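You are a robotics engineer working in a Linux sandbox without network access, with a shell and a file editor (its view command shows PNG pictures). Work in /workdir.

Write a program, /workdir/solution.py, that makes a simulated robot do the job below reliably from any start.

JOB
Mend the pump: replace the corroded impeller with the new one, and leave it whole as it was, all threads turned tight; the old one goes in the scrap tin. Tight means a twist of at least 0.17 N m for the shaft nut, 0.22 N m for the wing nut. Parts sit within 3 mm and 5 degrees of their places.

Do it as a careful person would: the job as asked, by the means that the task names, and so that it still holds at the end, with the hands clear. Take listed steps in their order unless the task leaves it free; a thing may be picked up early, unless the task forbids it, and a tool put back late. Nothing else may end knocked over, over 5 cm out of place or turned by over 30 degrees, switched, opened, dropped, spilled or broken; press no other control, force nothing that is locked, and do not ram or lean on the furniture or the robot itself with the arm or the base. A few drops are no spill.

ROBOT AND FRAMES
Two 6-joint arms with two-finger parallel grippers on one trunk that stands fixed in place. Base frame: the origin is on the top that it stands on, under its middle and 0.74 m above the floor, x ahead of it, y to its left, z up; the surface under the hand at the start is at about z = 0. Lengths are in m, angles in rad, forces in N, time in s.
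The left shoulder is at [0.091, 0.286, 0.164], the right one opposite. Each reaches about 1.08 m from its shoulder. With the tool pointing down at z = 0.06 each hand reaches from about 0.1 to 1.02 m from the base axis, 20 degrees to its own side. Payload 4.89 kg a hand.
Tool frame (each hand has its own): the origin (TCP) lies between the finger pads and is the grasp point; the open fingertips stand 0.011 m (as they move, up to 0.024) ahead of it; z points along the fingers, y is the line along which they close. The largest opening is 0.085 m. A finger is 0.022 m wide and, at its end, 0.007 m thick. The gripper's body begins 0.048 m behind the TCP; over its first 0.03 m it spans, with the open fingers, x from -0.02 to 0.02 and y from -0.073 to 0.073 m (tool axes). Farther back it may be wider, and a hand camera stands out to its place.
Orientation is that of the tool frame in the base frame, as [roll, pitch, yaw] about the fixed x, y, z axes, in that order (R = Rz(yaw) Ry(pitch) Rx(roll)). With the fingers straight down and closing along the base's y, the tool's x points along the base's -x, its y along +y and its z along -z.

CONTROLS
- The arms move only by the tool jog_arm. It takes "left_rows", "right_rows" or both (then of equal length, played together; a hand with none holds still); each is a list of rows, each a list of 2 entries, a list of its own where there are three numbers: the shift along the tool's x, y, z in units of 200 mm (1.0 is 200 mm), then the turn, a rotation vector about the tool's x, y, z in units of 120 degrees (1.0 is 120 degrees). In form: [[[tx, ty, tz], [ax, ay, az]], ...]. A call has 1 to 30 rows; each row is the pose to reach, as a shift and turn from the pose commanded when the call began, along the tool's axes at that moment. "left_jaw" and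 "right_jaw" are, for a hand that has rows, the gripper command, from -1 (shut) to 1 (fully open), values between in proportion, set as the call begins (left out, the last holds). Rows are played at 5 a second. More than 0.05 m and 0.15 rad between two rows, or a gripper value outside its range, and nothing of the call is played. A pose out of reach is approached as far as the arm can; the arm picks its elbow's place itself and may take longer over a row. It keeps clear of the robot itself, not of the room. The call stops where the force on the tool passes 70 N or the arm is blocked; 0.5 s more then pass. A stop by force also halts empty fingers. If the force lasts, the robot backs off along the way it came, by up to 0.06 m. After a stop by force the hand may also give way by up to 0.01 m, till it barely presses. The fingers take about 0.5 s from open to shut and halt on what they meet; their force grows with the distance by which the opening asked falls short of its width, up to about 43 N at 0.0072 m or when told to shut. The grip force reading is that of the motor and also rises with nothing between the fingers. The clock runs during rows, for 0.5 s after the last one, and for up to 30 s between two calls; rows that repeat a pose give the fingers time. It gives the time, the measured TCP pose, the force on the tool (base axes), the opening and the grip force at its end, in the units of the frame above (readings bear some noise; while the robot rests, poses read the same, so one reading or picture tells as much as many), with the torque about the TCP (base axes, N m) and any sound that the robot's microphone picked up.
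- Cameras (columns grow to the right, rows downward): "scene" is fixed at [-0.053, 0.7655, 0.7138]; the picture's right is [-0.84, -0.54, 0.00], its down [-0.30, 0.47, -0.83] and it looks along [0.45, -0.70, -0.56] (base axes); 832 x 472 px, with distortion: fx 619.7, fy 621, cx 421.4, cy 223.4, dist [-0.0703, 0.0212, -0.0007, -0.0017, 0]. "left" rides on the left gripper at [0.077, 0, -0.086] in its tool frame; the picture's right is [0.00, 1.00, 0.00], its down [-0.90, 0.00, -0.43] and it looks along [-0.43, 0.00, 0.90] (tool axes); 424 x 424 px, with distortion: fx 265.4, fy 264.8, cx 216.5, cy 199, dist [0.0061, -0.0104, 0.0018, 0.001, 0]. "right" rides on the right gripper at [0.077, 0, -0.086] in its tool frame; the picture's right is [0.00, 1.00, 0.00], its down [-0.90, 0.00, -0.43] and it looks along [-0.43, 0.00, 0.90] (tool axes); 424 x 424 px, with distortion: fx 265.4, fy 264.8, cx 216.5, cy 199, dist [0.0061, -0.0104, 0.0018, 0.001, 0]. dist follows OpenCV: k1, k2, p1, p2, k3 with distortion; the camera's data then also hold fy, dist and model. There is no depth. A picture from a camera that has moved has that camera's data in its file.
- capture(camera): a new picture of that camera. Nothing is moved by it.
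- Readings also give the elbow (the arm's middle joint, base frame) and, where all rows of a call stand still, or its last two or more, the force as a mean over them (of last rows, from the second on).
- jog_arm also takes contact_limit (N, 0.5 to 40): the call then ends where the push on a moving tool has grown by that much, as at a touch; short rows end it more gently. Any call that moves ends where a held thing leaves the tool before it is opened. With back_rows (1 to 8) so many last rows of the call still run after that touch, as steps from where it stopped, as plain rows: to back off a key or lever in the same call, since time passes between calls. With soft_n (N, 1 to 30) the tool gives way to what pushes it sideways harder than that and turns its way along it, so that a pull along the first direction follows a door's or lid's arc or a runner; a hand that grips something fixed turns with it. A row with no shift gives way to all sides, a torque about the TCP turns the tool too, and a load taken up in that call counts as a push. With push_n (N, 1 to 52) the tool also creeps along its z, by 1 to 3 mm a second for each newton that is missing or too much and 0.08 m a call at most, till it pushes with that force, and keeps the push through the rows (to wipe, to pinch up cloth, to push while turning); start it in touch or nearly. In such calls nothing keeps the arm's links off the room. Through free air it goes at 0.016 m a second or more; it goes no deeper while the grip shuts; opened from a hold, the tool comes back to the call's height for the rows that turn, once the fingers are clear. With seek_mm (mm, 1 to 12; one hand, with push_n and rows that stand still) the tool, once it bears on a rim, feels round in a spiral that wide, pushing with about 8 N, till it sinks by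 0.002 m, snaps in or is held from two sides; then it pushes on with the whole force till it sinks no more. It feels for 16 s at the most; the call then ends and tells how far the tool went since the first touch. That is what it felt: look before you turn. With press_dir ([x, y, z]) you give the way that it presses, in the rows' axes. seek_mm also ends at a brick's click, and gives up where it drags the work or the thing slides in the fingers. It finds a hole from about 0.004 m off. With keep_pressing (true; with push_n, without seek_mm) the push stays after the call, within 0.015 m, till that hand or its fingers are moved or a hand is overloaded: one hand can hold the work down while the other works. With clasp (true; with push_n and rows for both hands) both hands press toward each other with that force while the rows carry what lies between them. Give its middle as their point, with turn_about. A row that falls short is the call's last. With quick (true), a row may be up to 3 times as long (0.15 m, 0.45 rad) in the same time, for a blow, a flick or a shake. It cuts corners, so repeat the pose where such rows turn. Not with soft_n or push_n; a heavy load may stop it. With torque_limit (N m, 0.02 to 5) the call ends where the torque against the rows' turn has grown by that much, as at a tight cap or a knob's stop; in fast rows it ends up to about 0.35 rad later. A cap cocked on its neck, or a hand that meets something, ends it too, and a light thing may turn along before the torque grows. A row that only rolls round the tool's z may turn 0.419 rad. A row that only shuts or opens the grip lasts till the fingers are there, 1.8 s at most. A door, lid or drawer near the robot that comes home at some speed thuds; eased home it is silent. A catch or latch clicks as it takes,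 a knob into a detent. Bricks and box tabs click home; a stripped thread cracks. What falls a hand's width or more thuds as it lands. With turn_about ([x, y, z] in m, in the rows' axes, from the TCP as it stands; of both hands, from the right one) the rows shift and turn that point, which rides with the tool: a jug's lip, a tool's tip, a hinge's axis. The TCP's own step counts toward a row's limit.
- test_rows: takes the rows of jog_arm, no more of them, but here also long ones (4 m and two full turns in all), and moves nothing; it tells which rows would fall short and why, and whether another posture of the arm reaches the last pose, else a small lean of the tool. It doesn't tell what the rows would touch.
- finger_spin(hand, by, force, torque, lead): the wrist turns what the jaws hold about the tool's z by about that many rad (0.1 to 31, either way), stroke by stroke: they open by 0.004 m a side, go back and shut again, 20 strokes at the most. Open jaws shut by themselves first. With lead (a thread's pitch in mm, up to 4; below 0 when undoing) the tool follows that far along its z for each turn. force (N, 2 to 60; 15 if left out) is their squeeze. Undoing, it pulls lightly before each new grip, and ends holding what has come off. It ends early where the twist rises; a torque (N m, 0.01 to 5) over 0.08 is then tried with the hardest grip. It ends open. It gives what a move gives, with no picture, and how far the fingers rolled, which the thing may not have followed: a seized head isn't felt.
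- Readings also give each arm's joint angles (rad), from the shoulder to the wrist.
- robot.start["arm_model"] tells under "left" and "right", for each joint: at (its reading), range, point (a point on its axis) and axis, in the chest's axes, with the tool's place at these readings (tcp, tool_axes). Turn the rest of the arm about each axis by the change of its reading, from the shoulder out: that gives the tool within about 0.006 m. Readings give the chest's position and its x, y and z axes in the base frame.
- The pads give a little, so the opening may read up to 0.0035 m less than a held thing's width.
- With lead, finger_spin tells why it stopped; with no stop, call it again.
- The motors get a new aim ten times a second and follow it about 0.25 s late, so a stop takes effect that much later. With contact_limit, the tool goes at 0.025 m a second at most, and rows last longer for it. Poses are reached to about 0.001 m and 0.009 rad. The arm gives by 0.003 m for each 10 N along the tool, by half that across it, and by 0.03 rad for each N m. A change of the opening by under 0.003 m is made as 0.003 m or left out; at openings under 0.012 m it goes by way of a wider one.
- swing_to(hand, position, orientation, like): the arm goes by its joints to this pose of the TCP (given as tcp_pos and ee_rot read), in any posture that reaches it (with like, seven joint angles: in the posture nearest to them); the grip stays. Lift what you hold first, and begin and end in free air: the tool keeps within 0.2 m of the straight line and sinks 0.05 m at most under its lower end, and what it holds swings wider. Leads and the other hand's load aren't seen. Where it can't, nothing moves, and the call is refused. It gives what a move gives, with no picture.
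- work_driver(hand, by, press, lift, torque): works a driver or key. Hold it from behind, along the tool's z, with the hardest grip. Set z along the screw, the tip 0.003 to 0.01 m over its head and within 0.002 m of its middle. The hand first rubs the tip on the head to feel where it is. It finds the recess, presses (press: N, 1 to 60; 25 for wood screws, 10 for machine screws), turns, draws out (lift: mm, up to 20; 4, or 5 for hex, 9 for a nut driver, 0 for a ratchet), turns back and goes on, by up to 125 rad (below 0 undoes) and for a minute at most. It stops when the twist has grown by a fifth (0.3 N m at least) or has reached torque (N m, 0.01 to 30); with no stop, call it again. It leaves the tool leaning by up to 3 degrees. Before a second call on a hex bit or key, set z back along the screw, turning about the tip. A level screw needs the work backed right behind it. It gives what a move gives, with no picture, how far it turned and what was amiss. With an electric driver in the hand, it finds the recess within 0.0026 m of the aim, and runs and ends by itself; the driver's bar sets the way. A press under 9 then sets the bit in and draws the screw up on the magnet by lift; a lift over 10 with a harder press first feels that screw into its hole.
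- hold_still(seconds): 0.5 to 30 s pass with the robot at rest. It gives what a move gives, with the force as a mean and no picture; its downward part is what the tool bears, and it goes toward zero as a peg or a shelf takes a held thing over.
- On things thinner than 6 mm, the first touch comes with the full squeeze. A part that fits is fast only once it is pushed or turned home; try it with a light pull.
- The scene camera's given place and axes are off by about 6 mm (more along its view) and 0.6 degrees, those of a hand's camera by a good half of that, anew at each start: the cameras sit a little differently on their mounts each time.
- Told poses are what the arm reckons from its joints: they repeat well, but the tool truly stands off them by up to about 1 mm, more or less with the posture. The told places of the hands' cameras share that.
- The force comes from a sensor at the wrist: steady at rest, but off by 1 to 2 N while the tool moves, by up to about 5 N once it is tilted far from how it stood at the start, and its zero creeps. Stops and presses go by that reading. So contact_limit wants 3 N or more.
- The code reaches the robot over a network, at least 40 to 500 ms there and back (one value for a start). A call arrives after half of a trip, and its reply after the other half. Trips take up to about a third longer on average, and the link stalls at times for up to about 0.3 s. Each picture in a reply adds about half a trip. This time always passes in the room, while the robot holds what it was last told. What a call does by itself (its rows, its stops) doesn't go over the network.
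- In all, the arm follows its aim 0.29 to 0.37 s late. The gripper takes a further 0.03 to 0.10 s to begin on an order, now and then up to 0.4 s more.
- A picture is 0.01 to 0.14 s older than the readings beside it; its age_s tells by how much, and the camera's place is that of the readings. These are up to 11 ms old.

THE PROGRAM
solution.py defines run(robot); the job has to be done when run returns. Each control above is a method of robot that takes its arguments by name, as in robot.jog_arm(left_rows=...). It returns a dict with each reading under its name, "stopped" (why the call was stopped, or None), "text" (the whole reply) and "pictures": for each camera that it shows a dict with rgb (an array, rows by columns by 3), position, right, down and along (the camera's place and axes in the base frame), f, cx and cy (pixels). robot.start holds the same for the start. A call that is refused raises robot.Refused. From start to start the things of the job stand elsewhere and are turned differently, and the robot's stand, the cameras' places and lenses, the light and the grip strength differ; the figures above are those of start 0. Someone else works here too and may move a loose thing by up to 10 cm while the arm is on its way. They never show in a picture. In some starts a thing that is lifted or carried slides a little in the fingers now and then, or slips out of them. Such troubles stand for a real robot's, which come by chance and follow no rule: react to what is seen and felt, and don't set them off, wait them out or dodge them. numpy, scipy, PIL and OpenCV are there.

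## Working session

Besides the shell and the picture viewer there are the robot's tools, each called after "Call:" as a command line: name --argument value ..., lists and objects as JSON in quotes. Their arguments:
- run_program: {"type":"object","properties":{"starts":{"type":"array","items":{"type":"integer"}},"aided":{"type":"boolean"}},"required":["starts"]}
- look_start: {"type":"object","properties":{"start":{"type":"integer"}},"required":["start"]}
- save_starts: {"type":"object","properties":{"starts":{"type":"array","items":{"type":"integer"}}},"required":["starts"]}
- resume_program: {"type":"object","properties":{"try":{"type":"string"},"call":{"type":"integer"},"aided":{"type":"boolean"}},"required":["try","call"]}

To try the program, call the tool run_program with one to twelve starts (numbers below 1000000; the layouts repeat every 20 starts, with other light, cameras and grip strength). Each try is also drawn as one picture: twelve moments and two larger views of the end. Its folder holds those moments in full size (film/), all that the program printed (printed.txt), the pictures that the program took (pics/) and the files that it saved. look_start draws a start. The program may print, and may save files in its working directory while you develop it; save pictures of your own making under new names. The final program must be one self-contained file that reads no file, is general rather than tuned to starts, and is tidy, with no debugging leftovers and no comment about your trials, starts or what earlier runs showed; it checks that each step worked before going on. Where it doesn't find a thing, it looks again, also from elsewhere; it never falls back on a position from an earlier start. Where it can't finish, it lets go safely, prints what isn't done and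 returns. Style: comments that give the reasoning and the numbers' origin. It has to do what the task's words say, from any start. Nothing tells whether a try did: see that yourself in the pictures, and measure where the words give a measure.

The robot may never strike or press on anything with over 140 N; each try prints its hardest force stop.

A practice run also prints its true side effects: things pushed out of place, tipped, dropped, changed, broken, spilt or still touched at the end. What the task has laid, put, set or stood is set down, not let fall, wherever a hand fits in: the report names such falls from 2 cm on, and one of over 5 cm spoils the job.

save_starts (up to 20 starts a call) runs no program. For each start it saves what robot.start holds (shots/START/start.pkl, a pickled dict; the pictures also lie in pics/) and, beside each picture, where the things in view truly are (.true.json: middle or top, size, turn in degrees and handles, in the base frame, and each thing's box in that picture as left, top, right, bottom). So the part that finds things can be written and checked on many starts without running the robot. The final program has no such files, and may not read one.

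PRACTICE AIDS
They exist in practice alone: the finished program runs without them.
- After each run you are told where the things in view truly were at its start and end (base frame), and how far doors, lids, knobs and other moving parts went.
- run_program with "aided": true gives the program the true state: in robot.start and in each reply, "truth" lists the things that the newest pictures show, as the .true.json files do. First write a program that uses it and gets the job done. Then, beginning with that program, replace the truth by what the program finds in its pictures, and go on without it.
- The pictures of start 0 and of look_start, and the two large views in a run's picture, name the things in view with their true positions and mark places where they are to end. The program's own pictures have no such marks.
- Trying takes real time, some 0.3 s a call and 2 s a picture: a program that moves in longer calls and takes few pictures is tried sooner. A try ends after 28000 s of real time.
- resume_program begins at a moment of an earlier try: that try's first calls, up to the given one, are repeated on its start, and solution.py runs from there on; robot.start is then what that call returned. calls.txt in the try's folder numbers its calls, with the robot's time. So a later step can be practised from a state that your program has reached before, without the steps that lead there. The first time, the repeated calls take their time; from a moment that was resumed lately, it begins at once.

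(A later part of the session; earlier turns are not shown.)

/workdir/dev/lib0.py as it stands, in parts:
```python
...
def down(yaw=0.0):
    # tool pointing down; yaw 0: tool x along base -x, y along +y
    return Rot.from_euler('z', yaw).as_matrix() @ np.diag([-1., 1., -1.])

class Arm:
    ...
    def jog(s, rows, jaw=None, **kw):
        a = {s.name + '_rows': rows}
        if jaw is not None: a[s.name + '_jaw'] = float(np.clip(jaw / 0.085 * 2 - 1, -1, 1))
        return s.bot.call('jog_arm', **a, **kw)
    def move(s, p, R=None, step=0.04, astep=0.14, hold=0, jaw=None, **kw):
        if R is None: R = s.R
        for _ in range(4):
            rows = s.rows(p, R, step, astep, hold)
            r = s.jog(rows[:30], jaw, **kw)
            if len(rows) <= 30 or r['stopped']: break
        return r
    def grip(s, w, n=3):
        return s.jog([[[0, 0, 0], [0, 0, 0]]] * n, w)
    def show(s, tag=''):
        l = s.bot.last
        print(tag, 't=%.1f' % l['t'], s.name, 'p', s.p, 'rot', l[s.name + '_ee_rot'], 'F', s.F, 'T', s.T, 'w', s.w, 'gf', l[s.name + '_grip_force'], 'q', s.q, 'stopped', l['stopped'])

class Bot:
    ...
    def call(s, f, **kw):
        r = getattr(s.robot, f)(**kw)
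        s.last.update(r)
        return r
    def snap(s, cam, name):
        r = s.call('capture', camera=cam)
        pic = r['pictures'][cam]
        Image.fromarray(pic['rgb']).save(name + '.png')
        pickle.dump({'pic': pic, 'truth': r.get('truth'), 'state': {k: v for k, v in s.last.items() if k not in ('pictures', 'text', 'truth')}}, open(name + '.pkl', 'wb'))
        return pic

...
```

Call:
run_program --starts '[0]' --aided true

```text
start 0: the program ran to its end; ended at 36 s after 34 calls; force stops 0; side effects: none; picture: runs/002_start0/film.png
truly, at the start (base frame, m): new impeller middle [0.264, -0.03, 0.013], turned 110.0 degrees; pump cover middle [0.304, 0.15, 0.181], turned -90.0 degrees; wing nut middle [0.364, 0.15, 0.174], turned -90.0 degrees; wing nut middle [0.253, 0.214, 0.174], turned -90.0 degrees; wing nut middle [0.253, 0.086, 0.174], turned -90.0 degrees; scrap tin top [0.28, -0.195, 0.004], turned -90.0 degrees; leaflet middle [0.531, -0.176, 0.133], turned -106.0 degrees
truly, at the end (base frame, m): new impeller middle [0.327, -0.079, 0.013], turned 117.0 degrees; pump cover middle [0.304, 0.15, 0.181], turned -90.0 degrees; wing nut middle [0.364, 0.15, 0.174], turned -90.0 degrees; wing nut middle [0.253, 0.214, 0.174], turned -90.0 degrees; wing nut middle [0.253, 0.086, 0.174], turned -90.0 degrees; scrap tin top [0.28, -0.195, 0.004], turned -90.0 degrees; scrap tin middle [0.28, -0.195, 0.015], turned -90.0 degrees; leaflet middle [0.531, -0.176, 0.133], turned -106.0 degrees
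0.0851 gf 0.1 q [0.38  0.059 0.    1.841 2.178 1.773 0.628] stopped None
 t=6.9 right p [ 0.521  -0.2195  0.2611] rot [-3.136, 0.342, 2.861] F [-0.7  1.4  0.5] T [-0.16 -0.07 -0.02] w 0.0851 gf 0.1 q [ 0.223 -0.101  0.     2.002  2.201  1.738  0.478] stopped None
 t=8.5 right p [ 0.4947 -0.3108  0.2601] rot [3.138, 0.342, 2.862] F [-0.3  1.1  0.6] T [-0.12  0.    0.  ] w 0.0851 gf 0.0 q [-0.01  -0.269  0.     2.145  2.208  1.656  0.253] stopped None
 t=10.2 right p [ 0.4207 -0.2904  0.1558] rot [3.14, 0.342, 2.864] F [-0.4  0.3  0.9] T [-0.01 -0.01  0.03] w 0.0851 gf 0.1 q [ 0.061 -0.311  0.     2.468  2.48   1.681  0.321] stopped None
 t=11.7 right p [ 0.4478 -0.1982  0.155 ] rot [-3.135, 0.339, 2.864] F [-0.8  0.   0.9] T [ 0.03 -0.08  0.05] w 0.0851 gf 0.0 q [ 0.323 -0.094  0.     2.297  2.48   1.765  0.574] stopped None
 t=13.2 right p [ 0.4725 -0.1134  0.1565] rot [3.138, 0.339, 2.859] F [-0.9  0.4  0.7] T [-0.03 -0.1   0.03] w 0.0851 gf 0.0 q [0.485 0.079 0.    2.11  2.44  1.801 0.74 ] stopped None
 t=14.7 right p [ 0.4976 -0.0209  0.155 ] rot [-3.14, 0.337, 2.866] F [-0.4  0.2  0.6] T [-0.02 -0.03  0.03] w 0.0851 gf 0.0 q [0.62  0.264 0.    1.878 2.356 1.834 0.866] stopped None
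 t=19.1 right p [0.3227 0.1498 0.2777] rot [-3.134, -0.447, 3.138] F [1.3 0.9 0.1] T [-0.11  0.16  0.02] w 0.0851 gf 0.1 q [0.801 0.436 0.    1.189 1.299 1.258 0.75 ] stopped None
 t=22.4 right p [0.2903 0.1829 0.2799] rot [3.14, -0.44, -1.569] F [0.3 1.3 1.7] T [-0.07  0.06  0.01] w 0.0851 gf 0.2 q [ 1.073  0.62   0.     0.881  1.11   1.775 -0.457] stopped None
 t=24.1 right p [0.2899 0.131  0.2824] rot [3.136, 0.005, -1.573] F [0.3 0.9 0. ] T [-0.12  0.05  0.01] w 0.0851 gf 0.1 q [ 0.946  0.222  0.     1.489  1.71   1.564 -0.623] stopped None
 t=25.8 right p [0.2897 0.0691 0.2766] rot [-3.138, 0.456, -1.569] F [ 0.1  0.2 -0.9] T [0.05 0.   0.02] w 0.0851 gf 0.1 q [ 0.726 -0.098  0.     1.991  2.211  1.237 -0.791] stopped None
 t=27.3 right p [0.29   0.0228 0.2551] rot [-3.134, 0.754, -1.569] F [ 0.3  0.2 -1.4] T [0.13 0.01 0.06] w 0.0851 gf 0.0 q [ 0.499 -0.243  0.     2.311  2.496  0.93  -0.927] stopped None
 t=31.6 right p [ 0.2867 -0.0076  0.0915] rot [3.14, -0.449, -2.353] F [1.2 1.3 1.8] T [-0.12  0.09  0.  ] w 0.0851 gf 0.0 q [ 0.78   0.328  0.     1.817  1.696  1.573 -0.007] stopped None
 t=33.9 right p [ 0.2628 -0.0301  0.0902] rot [-3.142, 0.007, 3.138] F [0.4 1.  0.2] T [-0.12  0.08  0.  ] w 0.0851 gf 0.0 q [0.784 0.051 0.    2.236 2.292 1.576 0.787] stopped None
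```

```bash
cd /workdir; ls -R runs/002_start0 | head -70; head -c 5000 runs/002_start0/printed.txt; cat > dev/mont.py <<'EOF'
import sys
from PIL import Image, ImageDraw
out, cols, scale = sys.argv[1], int(sys.argv[2]), float(sys.argv[3])
fs = sys.argv[4:]
ims = []
for f in fs:
    rot = f.endswith('@')
    im = Image.open(f.rstrip('@')).convert('RGB')
    if rot: im = im.rotate(180)
    im = im.resize((int(im.width*scale), int(im.height*scale)), Image.LANCZOS)
    ImageDraw.Draw(im).text((4, 4), '/'.join(f.split('/')[-2:]), fill=(255, 255, 0))
    ims.append(im)
w = max(i.width for i in ims); h = max(i.height for i in ims)
W = Image.new('RGB', (w*cols, h*((len(ims)+cols-1)//cols)))
for k, im in enumerate(ims): W.paste(im, ((k % cols)*w, (k//cols)*h))
W.save(out)
EOF
d=runs/002_start0; python3 dev/mont.py tmp/a.png 2 1.8 $d/leaf0.png@ $d/leaf2.png@ $d/leaf7.png@ $d/leaf5.png@
```

```text
runs/002_start0:
calls.txt
film
film.png
imp0.pkl
imp0.png
imp1.pkl
imp1.png
leaf0.pkl
leaf0.png
leaf1.pkl
leaf1.png
leaf2.pkl
leaf2.png
leaf3.pkl
leaf3.png
leaf4.pkl
leaf4.png
leaf5.pkl
leaf5.png
leaf6.pkl
leaf6.png
leaf7.pkl
leaf7.png
pics
printed.txt
pump0.pkl
pump0.png
pump1.pkl
pump1.png
pump2.pkl
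pump2.png
pump3.pkl
pump3.png
pump4.pkl
pump4.png
solution.py

runs/002_start0/film:
00_0s.png
01_5s.png
02_5s.png
03_12s.png
04_17s.png
05_17s.png
06_22s.png
07_22s.png
08_30s.png
09_36s.png
10_36s.png
11_36s.png

runs/002_start0/pics:
000_left.json
000_left.png
000_right.json
000_right.png
000_scene.json
000_scene.png
003_right.json
003_right.png
006_right.json
006_right.png
008_right.json
008_right.png
010_right.json
010_right.png
012_right.json
012_right.png
015_right.json
dict_keys(['stopped', 'text', 't', 'left_tcp_pos', 'left_ee_rot', 'left_ft_force', 'left_wrist_torque', 'left_gripper_width', 'left_grip_force', 'left_joint angles', 'left_elbow', 'right_tcp_pos', 'right_ee_rot', 'right_ft_force', 'right_wrist_torque', 'right_gripper_width', 'right_grip_force', 'right_joint angles', 'right_elbow', 'chest position', 'chest axes', 'truth', 'pictures', 'arm_model'])
[{'name': 'new impeller', 'centre': [0.264, -0.03, 0.013], 'size': [0.076, 0.076, 0.026], 'yaw': 110.0, 'tilt': 0, 'foot_top_z': [0.0, 0.026]}, {'name': 'pump cover', 'centre': [0.304, 0.15, 0.181], 'size': [0.15, 0.141, 0.052], 'yaw': -90.0, 'tilt': 0, 'foot_top_z': [0.155, 0.207]}, {'name': 'wing nut', 'centre': [0.364, 0.15, 0.174], 'size': [0.036, 0.018, 0.022], 'yaw': -90.0, 'tilt': 0, 'foot_top_z': [0.163, 0.185]}, {'name': 'wing nut', 'centre': [0.253, 0.214, 0.174], 'size': [0.036, 0.018, 0.022], 'yaw': -90.0, 'tilt': 0, 'foot_top_z': [0.163, 0.185]}, {'name': 'wing nut', 'centre': [0.253, 0.086, 0.174], 'size': [0.036, 0.018, 0.022], 'yaw': -90.0, 'tilt': 0, 'foot_top_z': [0.163, 0.185]}, {'name': 'scrap tin', 'top': [0.28, -0.195, 0.004], 'size': [0.118, 0.118], 'yaw': -90.0}, {'name': 'leaflet', 'centre': [0.531, -0.176, 0.133], 'size': [0.42, 0.193, 0.265], 'yaw': -106.0, 'tilt': 0, 'foot_top_z':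 [0.0, 0.265]}]
 t=3.8 right p [ 0.5715 -0.042   0.26  ] rot [-3.138, 0.337, 2.862] F [-0.7  0.7  0.6] T [-0.07 -0.08  0.01] w 0.0851 gf 0.1 q [0.515 0.244 0.    1.614 2.096 1.81  0.766] stopped None
t: 3.8
left_tcp_pos: [0.5642, 0.3996, 0.4113]
left_ee_rot: [-3.141, 0.0, 3.141]
left_ft_force: [0.2, 0.3, -0.3]
left_wrist_torque: [-0.05, 0.02, 0.0]
left_gripper_width: 0.0851
left_grip_force: 0.0
left_joint angles: [-0.229, 0.0, 0.0, 1.407, 1.407, 1.571, -0.229]
left_elbow: [0.0611, 0.4129, 0.589]
right_tcp_pos: [0.5715, -0.042, 0.26]
right_ee_rot: [-3.138, 0.337, 2.862]
right_ft_force: [-0.7, 0.7, 0.6]
right_wrist_torque: [-0.07, -0.08, 0.01]
right_gripper_width: 0.0851
right_grip_force: 0.1
right_joint angles: [0.515, 0.244, 0.0, 1.614, 2.096, 1.81, 0.766]
right_elbow: [0.1459, -0.3632, 0.5761]
right joints allow a turn about the tool's z of: [2.269, -3.665]
chest position: [-0.0, 0.0, 0.164]
chest axes: [[1.0, 0.0, 0.0], [0.0, 1.0, 0.0], [0.0, 0.0, 1.0]] dict_keys(['stopped', 'text', 't', 'left_tcp_pos', 'left_ee_rot', 'left_ft_force', 'left_wrist_torque', 'left_gripper_width', 'left_grip_force', 'left_joint angles', 'left_elbow', 'right_tcp_pos', 'right_ee_rot', 'right_ft_force', 'right_wrist_torque', 'right_gripper_width', 'right_grip_force', 'right_joint angles', 'right_elbow', "right joints allow a turn about the tool's z of", 'chest position', 'chest axes', 'truth', 'pictures']) dict_keys([])
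 t=5.3 right p [ 0.5455 -0.1341  0.2602] rot [3.136, 0.34, 2.864] F [-0.6  0.9  0.7] T [-0.12 -0.03 -0.01] w 0.0851 gf 0.1 q [0.38  0.059 0.    1.841 2.178 1.773 0.628] stopped None
 t=6.9 right p [ 0.521  -0.2195  0.2611] rot [-3.136, 0.342, 2.861] F [-0.7  1.4  0.5] T [-0.16 -0.07 -0.02] w 0.0851 gf 0.1 q [ 0.223 -0.101  0.     2.002  2.201  1.738  0.478] stopped None
 t=8.5 right p [ 0.4947 -0.3108  0.2601] rot [3.138, 0.342, 2.862] F [-0.3  1.1  0.6] T [-0.12  0.    0.  ] w 0.0851 gf 0.0 q [-0.01  -0.269  0.     2.145  2.208  1.656  0.253] stopped None
 t=10.2 right p [ 0.4207 -0.2904  0.1558] rot [3.14, 0.342, 2.864] F [-0.4  0.3  0.9] T [-0.01 -0.01  0.03] w 0.0851 gf 0.1 q [ 0.061 -0.311  0.     2.468  2.48   1.681  0.321] stopped None
 t=11.7 right p [ 0.4478 -0.1982  0.155 ] rot [-3.135, 0.339, 2.864] F [-0.8  0.   0.9] T [ 0.03 -0.08  0.05] w 0.0851 gf 0.0 q [ 0.323 -0.094  0.     2.297  2.48   1.765  0.574] stopped None
 t=13.2 right p [ 0.4725 -0.1134  0.1565] rot [3.138, 0.339, 2.859] F [-0.9  0.4  0.7] T [-0.03 -0.1   0.03] w 0.0851 gf 0.0 q [0.485 0.079 0.    2.11  2.44  1.801 0.74 ] stopped None
 t=14.7 right p [ 0.4976 -0.0209  0.155 ] rot [-3.14, 0.337, 2.866] F [-0.4  0.2  0.6] T [-0.02 -0.03  0.03] w 0.0851 gf 0.0 q [0.62  0.264 0.    1.878 2.356 1.834 0.866] stopped None
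 t=19.1 right p [0.3227 0.1498 0.2777] rot [-3.134, -0.447, 3.138] F [1.3 0.9 0.1] T [-0.11  0.16  0.02] w 0.0851 gf 0.1 q [0.801 0.436 0.    1.189 1.299 1.258 0.75 ] stopped None
 t=22.4 right p [0.2903 0.1829 0.2799] rot [3.14, -0.44, -1.569] F [0.3 1.3 1.7] T [-0.07  0.06  0.01] w 0.0851 gf 0.2 q [ 1.073  0.62   0.     0.881  1.11   1.775 -0.457] stopped None
 t=24.1 right p [0.2899 0.131  0.2824] rot [3.136, 0.005, -1.573] F [0.3 0.9 0. ] T [-0.12  0.05  0.01] w 0.0851 gf 0.1 q [ 0.946  0.222  0.     1.489  1.71   1.564 -0.623] stopped None
 t=25.8 right p [0.2897 0.0691 0.2766] rot [-3.138, 0.456, -1.569] F [ 0.1  0.2 -0.9] T [0.05 0.   0.02] w 0.0851 gf 0.1 q [ 0.726 -0.098  0.     1.991  2.211  1.237 -0.791] stopped None
 t=27.3 right p [0.29   0.0228 0.2551] rot [-3.134, 0.754, -1.569] F [ 0.3  0.2 -1.4] T [0.13 0.01 0.06] w 0.0851 gf 0.0 q [ 0.499 -0.243  0.     2.311  2.496  0.93  -0.927] stopped None
 t=31.6 right p [ 0
```

View /workdir/tmp/a.png

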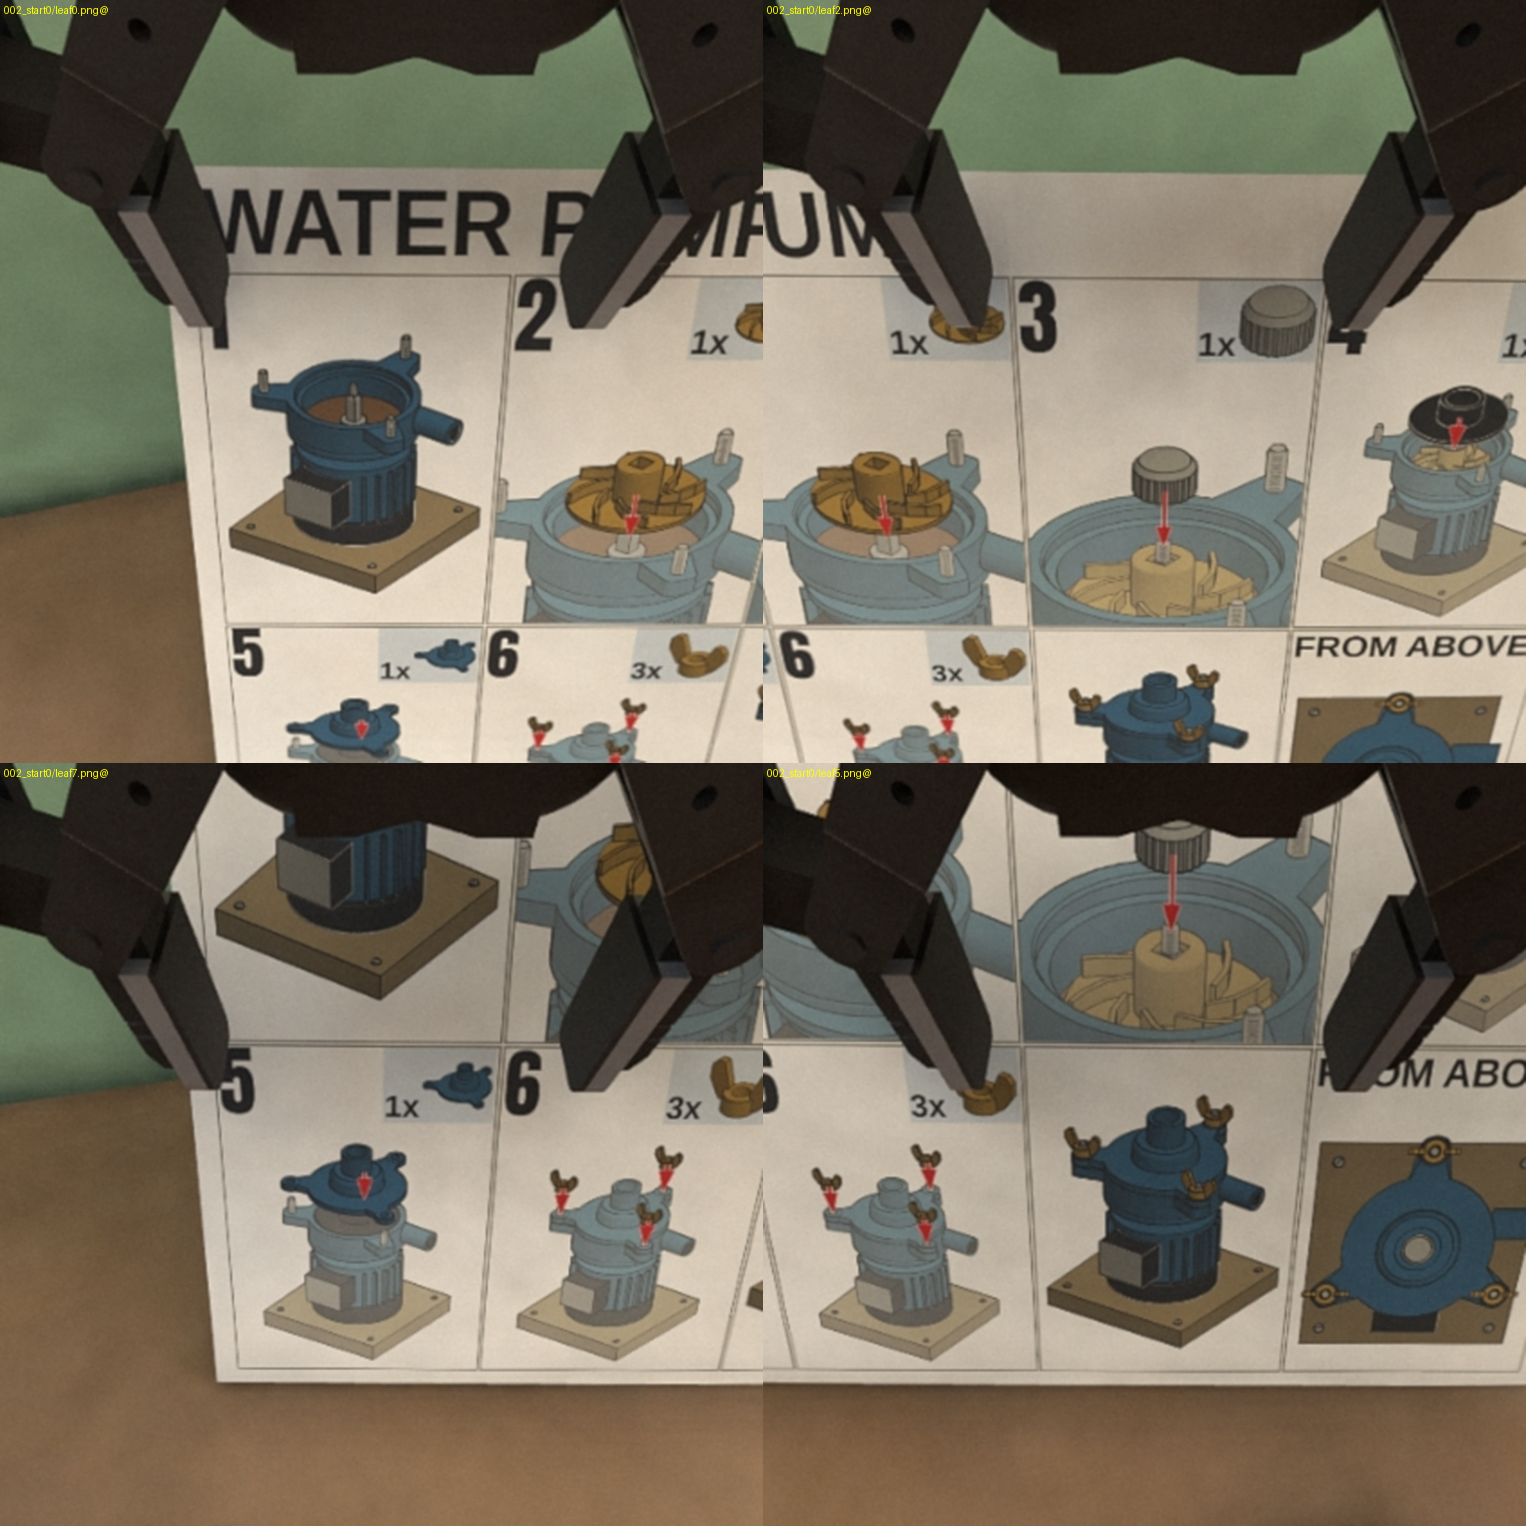

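```bash
cd /workdir; d=runs/002_start0; python3 dev/mont.py tmp/a.png 3 1.5 $d/pump0.png@ $d/pump1.png@ $d/pump2.png@ $d/pump3.png@ $d/pump4.png@ $d/imp1.png@; cat $d/calls.txt | head -12 | cut -c1-200
```

```text
1 1.5 s jog_arm
2 3.8 s jog_arm
3 3.9 s capture
4 5.3 s jog_arm
5 5.4 s capture
6 6.9 s jog_arm
7 7.0 s capture
8 8.5 s jog_arm
9 8.6 s capture
10 10.2 s jog_arm
11 10.3 s capture
12 11.7 s jog_arm
```

View /workdir/tmp/a.png

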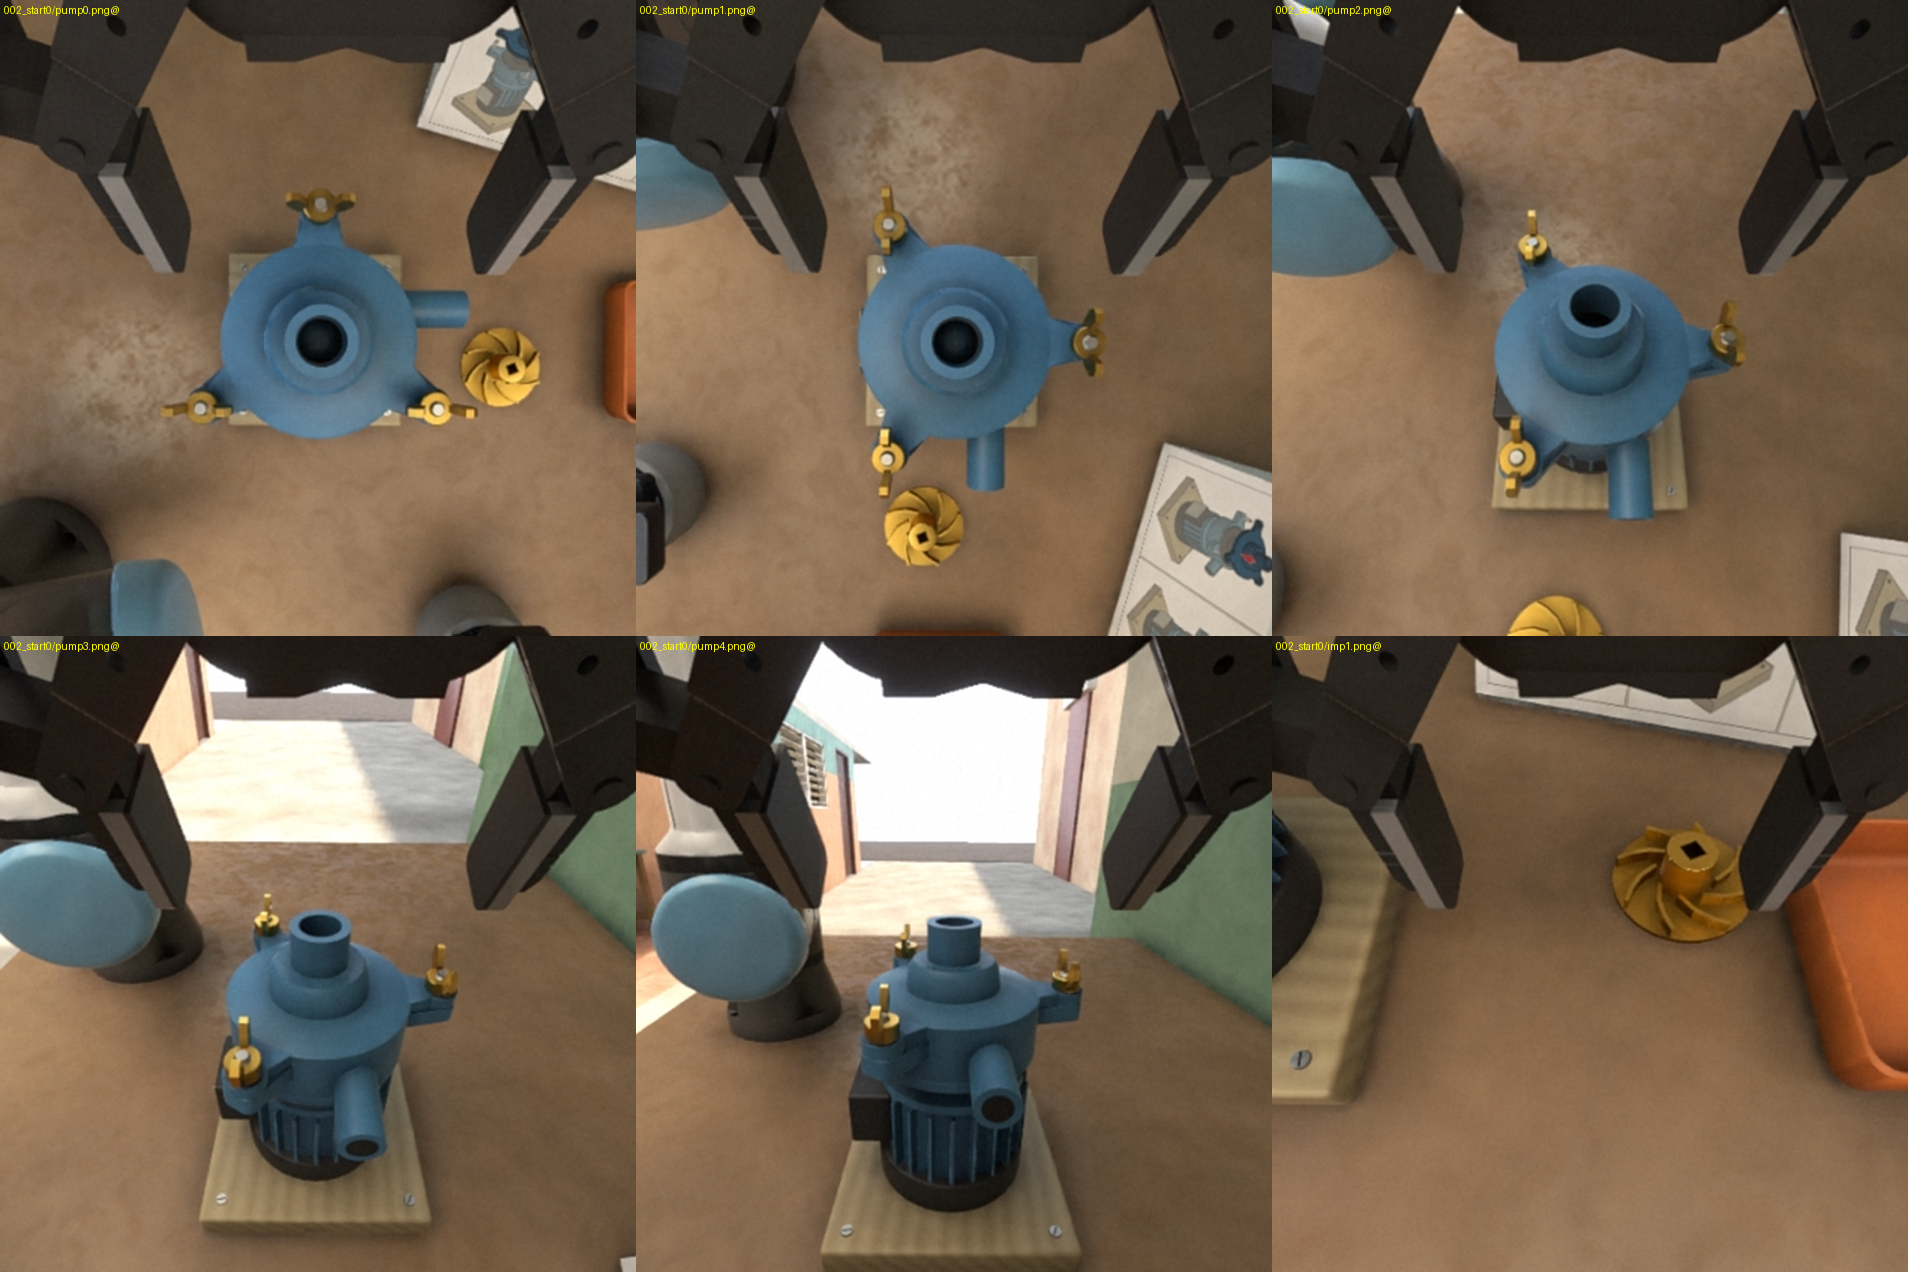

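```bash
cd /workdir; cat >> dev/lib0.py <<'EOF'

def tip(w):
    return 0.011 + np.sqrt(0.0575**2 - (0.037 - (0.085 - w) / 2)**2) - 0.044
def truth(b, cam='right', names=None):
    r = b.call('capture', camera=cam)
    for t in r.get('truth') or []:
        if names is None or any(n in t['name'] for n in names):
            print('   T', {k: v for k, v in t.items() if k != 'box'})
def extra(r):
    ls = [l for l in r['text'].split('\n') if not l.startswith(('t:', 'left_', 'right_', 'chest', 'right joints', 'left joints'))]
    if ls: print('   TEXT', ls)
np.set_printoptions(precision=4, suppress=True, linewidth=200)
EOF
cat > dev/e2.py <<'EOF'
def run(robot):
    b = Bot(robot); A = b.Rr
    n = np.array([0.364, 0.15])
    A.move([0.35, 0.0, 0.36], down(0))
    A.move([*n, 0.27], down(0), jaw=0.035); A.show()
    b.snap('right', 'a0')
    # yaw -90: closing along x
    A.move([*n, 0.23], down(-np.pi/2 + np.pi)); A.show()
    b.snap('right', 'a1')
    A.move([*n, 0.190], down(np.pi/2), step=0.01, hold=2); A.show('down')
    b.snap('right', 'a2')
    A.grip(0.0); A.show('grip')
    b.snap('right', 'a3')
    for k in range(12):
        r = A.jog([[[0, 0, 0], [0, 0, -0.1 / 2.094]]] * 3); extra(r); A.show('turn%d' % k)
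    truth(b, names=['wing'])
    b.snap('right', 'a4')
    for k in range(3):
        r = A.jog([[[0, 0, 0], [0, 0, -0.1 * j / 2.094]] for j in (1,2,3,4,5,5,5)]); extra(r); A.show('turn%d' % k)
    truth(b, names=['wing'])
    b.snap('right', 'a5')
EOF
cat dev/lib0.py dev/e2.py > solution.py
```

```text
(no output)
```

Call:
run_program --starts '[0]' --aided true

```text
start 0: the program ran to its end; ended at 32 s after 28 calls; force stops 0; side effects: turbine wing1 is still touched; picture: runs/003_start0/film.png
truly, at the start (base frame, m): new impeller middle [0.264, -0.03, 0.013], turned 110.0 degrees; pump cover middle [0.304, 0.15, 0.181], turned -90.0 degrees; wing nut middle [0.364, 0.15, 0.174], turned -90.0 degrees; wing nut middle [0.253, 0.214, 0.174], turned -90.0 degrees; wing nut middle [0.253, 0.086, 0.174], turned -90.0 degrees; scrap tin top [0.28, -0.195, 0.004], turned -90.0 degrees; leaflet middle [0.531, -0.176, 0.133], turned -106.0 degrees
truly, at the end (base frame, m): new impeller middle [0.264, -0.03, 0.013], turned 110.0 degrees; pump cover middle [0.304, 0.15, 0.181], turned -90.0 degrees; wing nut middle [0.364, 0.15, 0.174], turned 45.0 degrees; wing nut middle [0.253, 0.214, 0.174], turned -90.0 degrees; wing nut middle [0.253, 0.086, 0.174], turned -90.0 degrees; leaflet middle [0.531, -0.176, 0.133], turned -106.0 degrees; scrap tin middle [0.28, -0.195, 0.015], turned -90.0 degrees
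3] T [-0.06  0.04 -0.02] w 0.0179 gf 42.7 q [ 0.874  0.389  0.     1.506  1.892  1.574 -1.496] stopped None
turn8 t=22.2 right p [0.3634 0.1501 0.1904] rot [3.138, -0.004, -0.669] F [-0.5 -0.5  3. ] T [-0.03  0.02 -0.03] w 0.0179 gf 42.5 q [ 0.874  0.389  0.     1.506  1.892  1.574 -1.6  ] stopped None
turn9 t=23.5 right p [0.3634 0.1501 0.1904] rot [3.138, -0.003, -0.574] F [-0.2 -0.4  3.1] T [-0.04  0.05 -0.04] w 0.0179 gf 42.9 q [ 0.874  0.387  0.     1.506  1.892  1.574 -1.693] stopped None
turn10 t=24.8 right p [0.3634 0.1501 0.1905] rot [3.138, -0.003, -0.469] F [-0.3 -0.4  3.1] T [-0.05  0.04 -0.03] w 0.0179 gf 42.7 q [ 0.874  0.387  0.     1.506  1.892  1.574 -1.798] stopped None
turn11 t=26.1 right p [0.3633 0.1501 0.1905] rot [3.14, -0.003, -0.372] F [-0.5 -0.6  3.1] T [-0.03  0.03 -0.03] w 0.0179 gf 42.9 q [ 0.874  0.387  0.     1.506  1.894  1.574 -1.897] stopped None
   T {'name': 'wing nut', 'centre': [0.364, 0.15, 0.174], 'size': [0.036, 0.018, 0.022], 'yaw': -21.0, 'tilt': 0, 'foot_top_z': [0.163, 0.185]}
   T {'name': 'wing nut', 'centre': [0.253, 0.214, 0.174], 'size': [0.036, 0.018, 0.022], 'yaw': -90.0, 'tilt': 0, 'foot_top_z': [0.163, 0.185]}
   T {'name': 'wing nut', 'centre': [0.253, 0.086, 0.174], 'size': [0.036, 0.018, 0.022], 'yaw': -90.0, 'tilt': 0, 'foot_top_z': [0.163, 0.185]}
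turn0 t=28.5 right p [0.3635 0.1501 0.1904] rot [3.14, -0.003, 0.129] F [-0.7 -0.9  2.9] T [-0.02  0.04 -0.04] w 0.0179 gf 42.0 q [ 0.874  0.386  0.     1.51   1.897  1.574 -2.396] stopped None
turn1 t=30.6 right p [0.3636 0.1501 0.1905] rot [3.14, 0.001, 0.626] F [-0.3 -0.1  3. ] T [-0.06  0.04 -0.03] w 0.0179 gf 43.3 q [ 0.873  0.387  0.     1.506  1.892  1.573 -2.896] stopped None
   TEXT ['right hand out of reach, approached as far as the arm can: row 3 (row 3: joint 6 at its end (1 is at the shoulder); short by 0.002 m and 0.14 rad)']
turn2 t=31.9 right p [0.3636 0.1502 0.1905] rot [3.138, 0.004, 0.796] F [ 2.3 -5.4  3.6] T [-0.07  0.04 -0.03] w 0.0179 gf 42.6 q [ 0.874  0.389  0.     1.504  1.89   1.574 -3.065] stopped None
   T {'name': 'wing nut', 'centre': [0.364, 0.15, 0.174], 'size': [0.036, 0.018, 0.022], 'yaw': 45.0, 'tilt': 0, 'foot_top_z': [0.163, 0.185]}
   T {'name': 'wing nut', 'centre': [0.253, 0.214, 0.174], 'size': [0.036, 0.018, 0.022], 'yaw': -90.0, 'tilt': 0, 'foot_top_z': [0.163, 0.185]}
   T {'name': 'wing nut', 'centre': [0.253, 0.086, 0.174], 'size': [0.036, 0.018, 0.022], 'yaw': -90.0, 'tilt': 0, 'foot_top_z': [0.163, 0.185]}
```

```bash
cd /workdir; d=$(ls -d runs/* | tail -1); cat $d/printed.txt | sed 's/ q \[[^]]*\]//' | cut -c1-220; python3 dev/mont.py tmp/a.png 3 1.3 $d/a?.png
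```

```text
 t=3.2 right p [0.3638 0.1508 0.2706] rot [-3.138, 0.0, 3.141] F [-0.3  0.1  0.2] T [ 0.   -0.03  0.  ] w 0.0352 gf 0.0 stopped None
 t=6.5 right p [0.3644 0.1495 0.23  ] rot [-3.142, 0.007, -1.571] F [0.2 0.3 0.4] T [-0.05  0.03  0.  ] w 0.0352 gf 0.1 stopped None
down t=8.8 right p [0.3634 0.1501 0.19  ] rot [-3.141, 0.005, -1.572] F [0.  0.2 0.7] T [-0.02  0.01  0.01] w 0.0352 gf 0.2 stopped None
grip t=10.5 right p [0.3634 0.1501 0.1903] rot [3.14, -0.007, -1.573] F [0.1 0.4 1.2] T [-0.03 -0.02  0.01] w 0.0179 gf 42.7 stopped None
turn0 t=12.0 right p [0.3635 0.1501 0.1903] rot [3.138, -0.003, -1.471] F [-0.2  0.   3.3] T [-0.03  0.03 -0.06] w 0.0179 gf 42.7 stopped None
turn1 t=13.3 right p [0.3635 0.1501 0.1903] rot [3.138, -0.003, -1.37] F [ 0.  -0.1  3.4] T [-0.06  0.05 -0.05] w 0.0179 gf 42.4 stopped None
turn2 t=14.5 right p [0.3634 0.1501 0.1903] rot [3.138, -0.003, -1.267] F [-0.1  0.   2.9] T [-0.06  0.02 -0.03] w 0.0179 gf 42.8 stopped None
turn3 t=15.8 right p [0.3634 0.1501 0.1903] rot [3.138, -0.003, -1.173] F [ 0.  -0.1  3. ] T [-0.04  0.05 -0.03] w 0.0179 gf 43.4 stopped None
turn4 t=17.1 right p [0.3634 0.1501 0.1903] rot [3.138, -0.004, -1.068] F [-0.2  0.   3.1] T [-0.06  0.03 -0.03] w 0.0179 gf 42.5 stopped None
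turn5 t=18.4 right p [0.3634 0.1501 0.1904] rot [3.138, -0.003, -0.969] F [-0.4 -0.1  2.9] T [-0.06  0.02 -0.03] w 0.0179 gf 43.2 stopped None
turn6 t=19.7 right p [0.3634 0.1501 0.1904] rot [3.138, -0.004, -0.867] F [-0.4  0.   3. ] T [-0.07  0.   -0.03] w 0.0179 gf 42.8 stopped None
turn7 t=20.9 right p [0.3634 0.1501 0.1904] rot [3.138, -0.003, -0.771] F [-0.4 -0.2  3.3] T [-0.06  0.04 -0.02] w 0.0179 gf 42.7 stopped None
turn8 t=22.2 right p [0.3634 0.1501 0.1904] rot [3.138, -0.004, -0.669] F [-0.5 -0.5  3. ] T [-0.03  0.02 -0.03] w 0.0179 gf 42.5 stopped None
turn9 t=23.5 right p [0.3634 0.1501 0.1904] rot [3.138, -0.003, -0.574] F [-0.2 -0.4  3.1] T [-0.04  0.05 -0.04] w 0.0179 gf 42.9 stopped None
turn10 t=24.8 right p [0.3634 0.1501 0.1905] rot [3.138, -0.003, -0.469] F [-0.3 -0.4  3.1] T [-0.05  0.04 -0.03] w 0.0179 gf 42.7 stopped None
turn11 t=26.1 right p [0.3633 0.1501 0.1905] rot [3.14, -0.003, -0.372] F [-0.5 -0.6  3.1] T [-0.03  0.03 -0.03] w 0.0179 gf 42.9 stopped None
   T {'name': 'wing nut', 'centre': [0.364, 0.15, 0.174], 'size': [0.036, 0.018, 0.022], 'yaw': -21.0, 'tilt': 0, 'foot_top_z': [0.163, 0.185]}
   T {'name': 'wing nut', 'centre': [0.253, 0.214, 0.174], 'size': [0.036, 0.018, 0.022], 'yaw': -90.0, 'tilt': 0, 'foot_top_z': [0.163, 0.185]}
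   T {'name': 'wing nut', 'centre': [0.253, 0.086, 0.174], 'size': [0.036, 0.018, 0.022], 'yaw': -90.0, 'tilt': 0, 'foot_top_z': [0.163, 0.185]}
turn0 t=28.5 right p [0.3635 0.1501 0.1904] rot [3.14, -0.003, 0.129] F [-0.7 -0.9  2.9] T [-0.02  0.04 -0.04] w 0.0179 gf 42.0 stopped None
turn1 t=30.6 right p [0.3636 0.1501 0.1905] rot [3.14, 0.001, 0.626] F [-0.3 -0.1  3. ] T [-0.06  0.04 -0.03] w 0.0179 gf 43.3 stopped None
   TEXT ['right hand out of reach, approached as far as the arm can: row 3 (row 3: joint 6 at its end (1 is at the shoulder); short by 0.002 m and 0.14 rad)']
turn2 t=31.9 right p [0.3636 0.1502 0.1905] rot [3.138, 0.004, 0.796] F [ 2.3 -5.4  3.6] T [-0.07  0.04 -0.03] w 0.0179 gf 42.6 stopped None
   T {'name': 'wing nut', 'centre': [0.364, 0.15, 0.174], 'size': [0.036, 0.018, 0.022], 'yaw': 45.0, 'tilt': 0, 'foot_top_z': [0.163, 0.185]}
   T {'name': 'wing nut', 'centre': [0.253, 0.214, 0.174], 'size': [0.036, 0.018, 0.022], 'yaw': -90.0, 'tilt': 0, 'foot_top_z': [0.163, 0.185]}
   T {'name': 'wing nut', 'centre': [0.253, 0.086, 0.174], 'size': [0.036, 0.018, 0.022], 'yaw': -90.0, 'tilt': 0, 'foot_top_z': [0.163, 0.185]}
```

View /workdir/tmp/a.png

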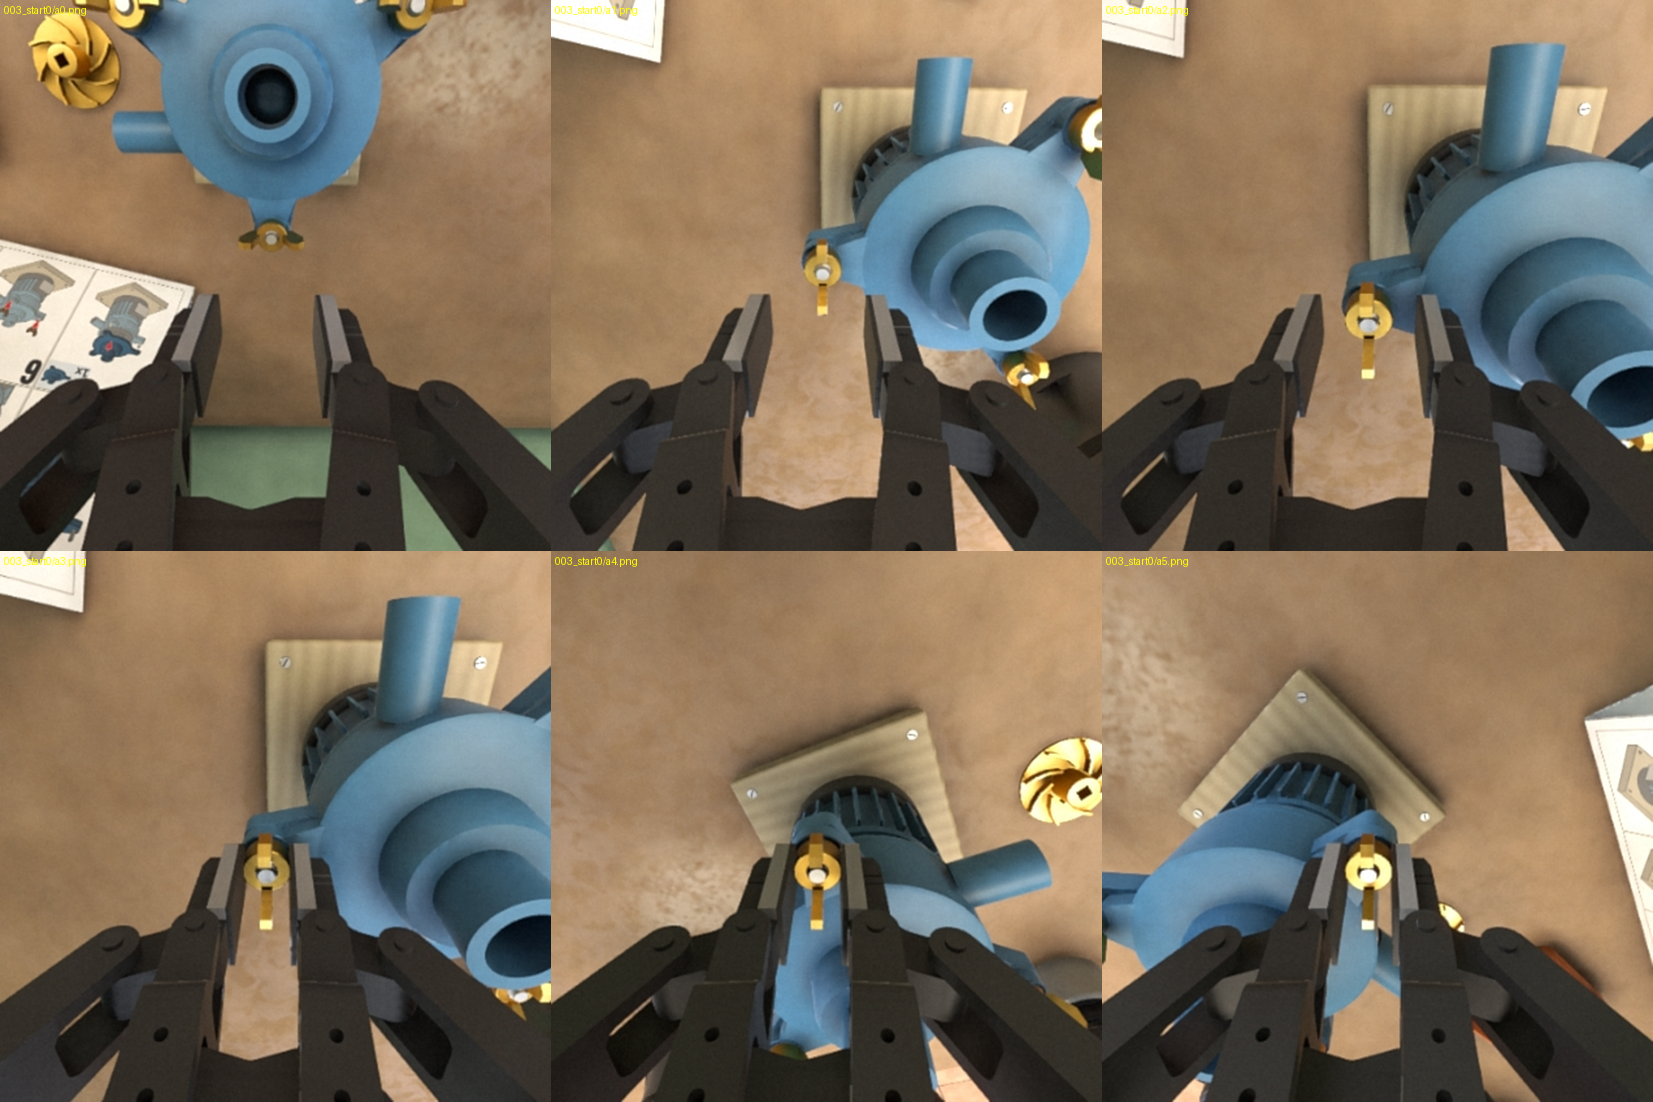

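```bash
cd /workdir; cat > dev/e3.py <<'EOF'
def run(robot):
    t0 = time.time()
    b = Bot(robot); A = b.Rr
    n = np.array([0.364, 0.15])
    A.move([0.35, 0.0, 0.36], down(0))
    A.move([*n, 0.23], down(0), jaw=0.046); A.show()
    A.move([*n, 0.190], down(0), step=0.01, hold=2); A.show('down')
    A.grip(0.0); A.show('grip')
    b.snap('right', 'a0')
    for k in range(4):
        r = b.call('finger_spin', hand='right', by=-3.14 * (1 + k), lead=-1.5, force=25); extra(r); A.show('spin')
        truth(b, names=['wing'])
        b.snap('right', 'a%d' % (k + 1))
        print(time.time() - t0)
EOF
cat dev/lib0.py dev/e3.py > solution.py
```

```text
(no output)
```

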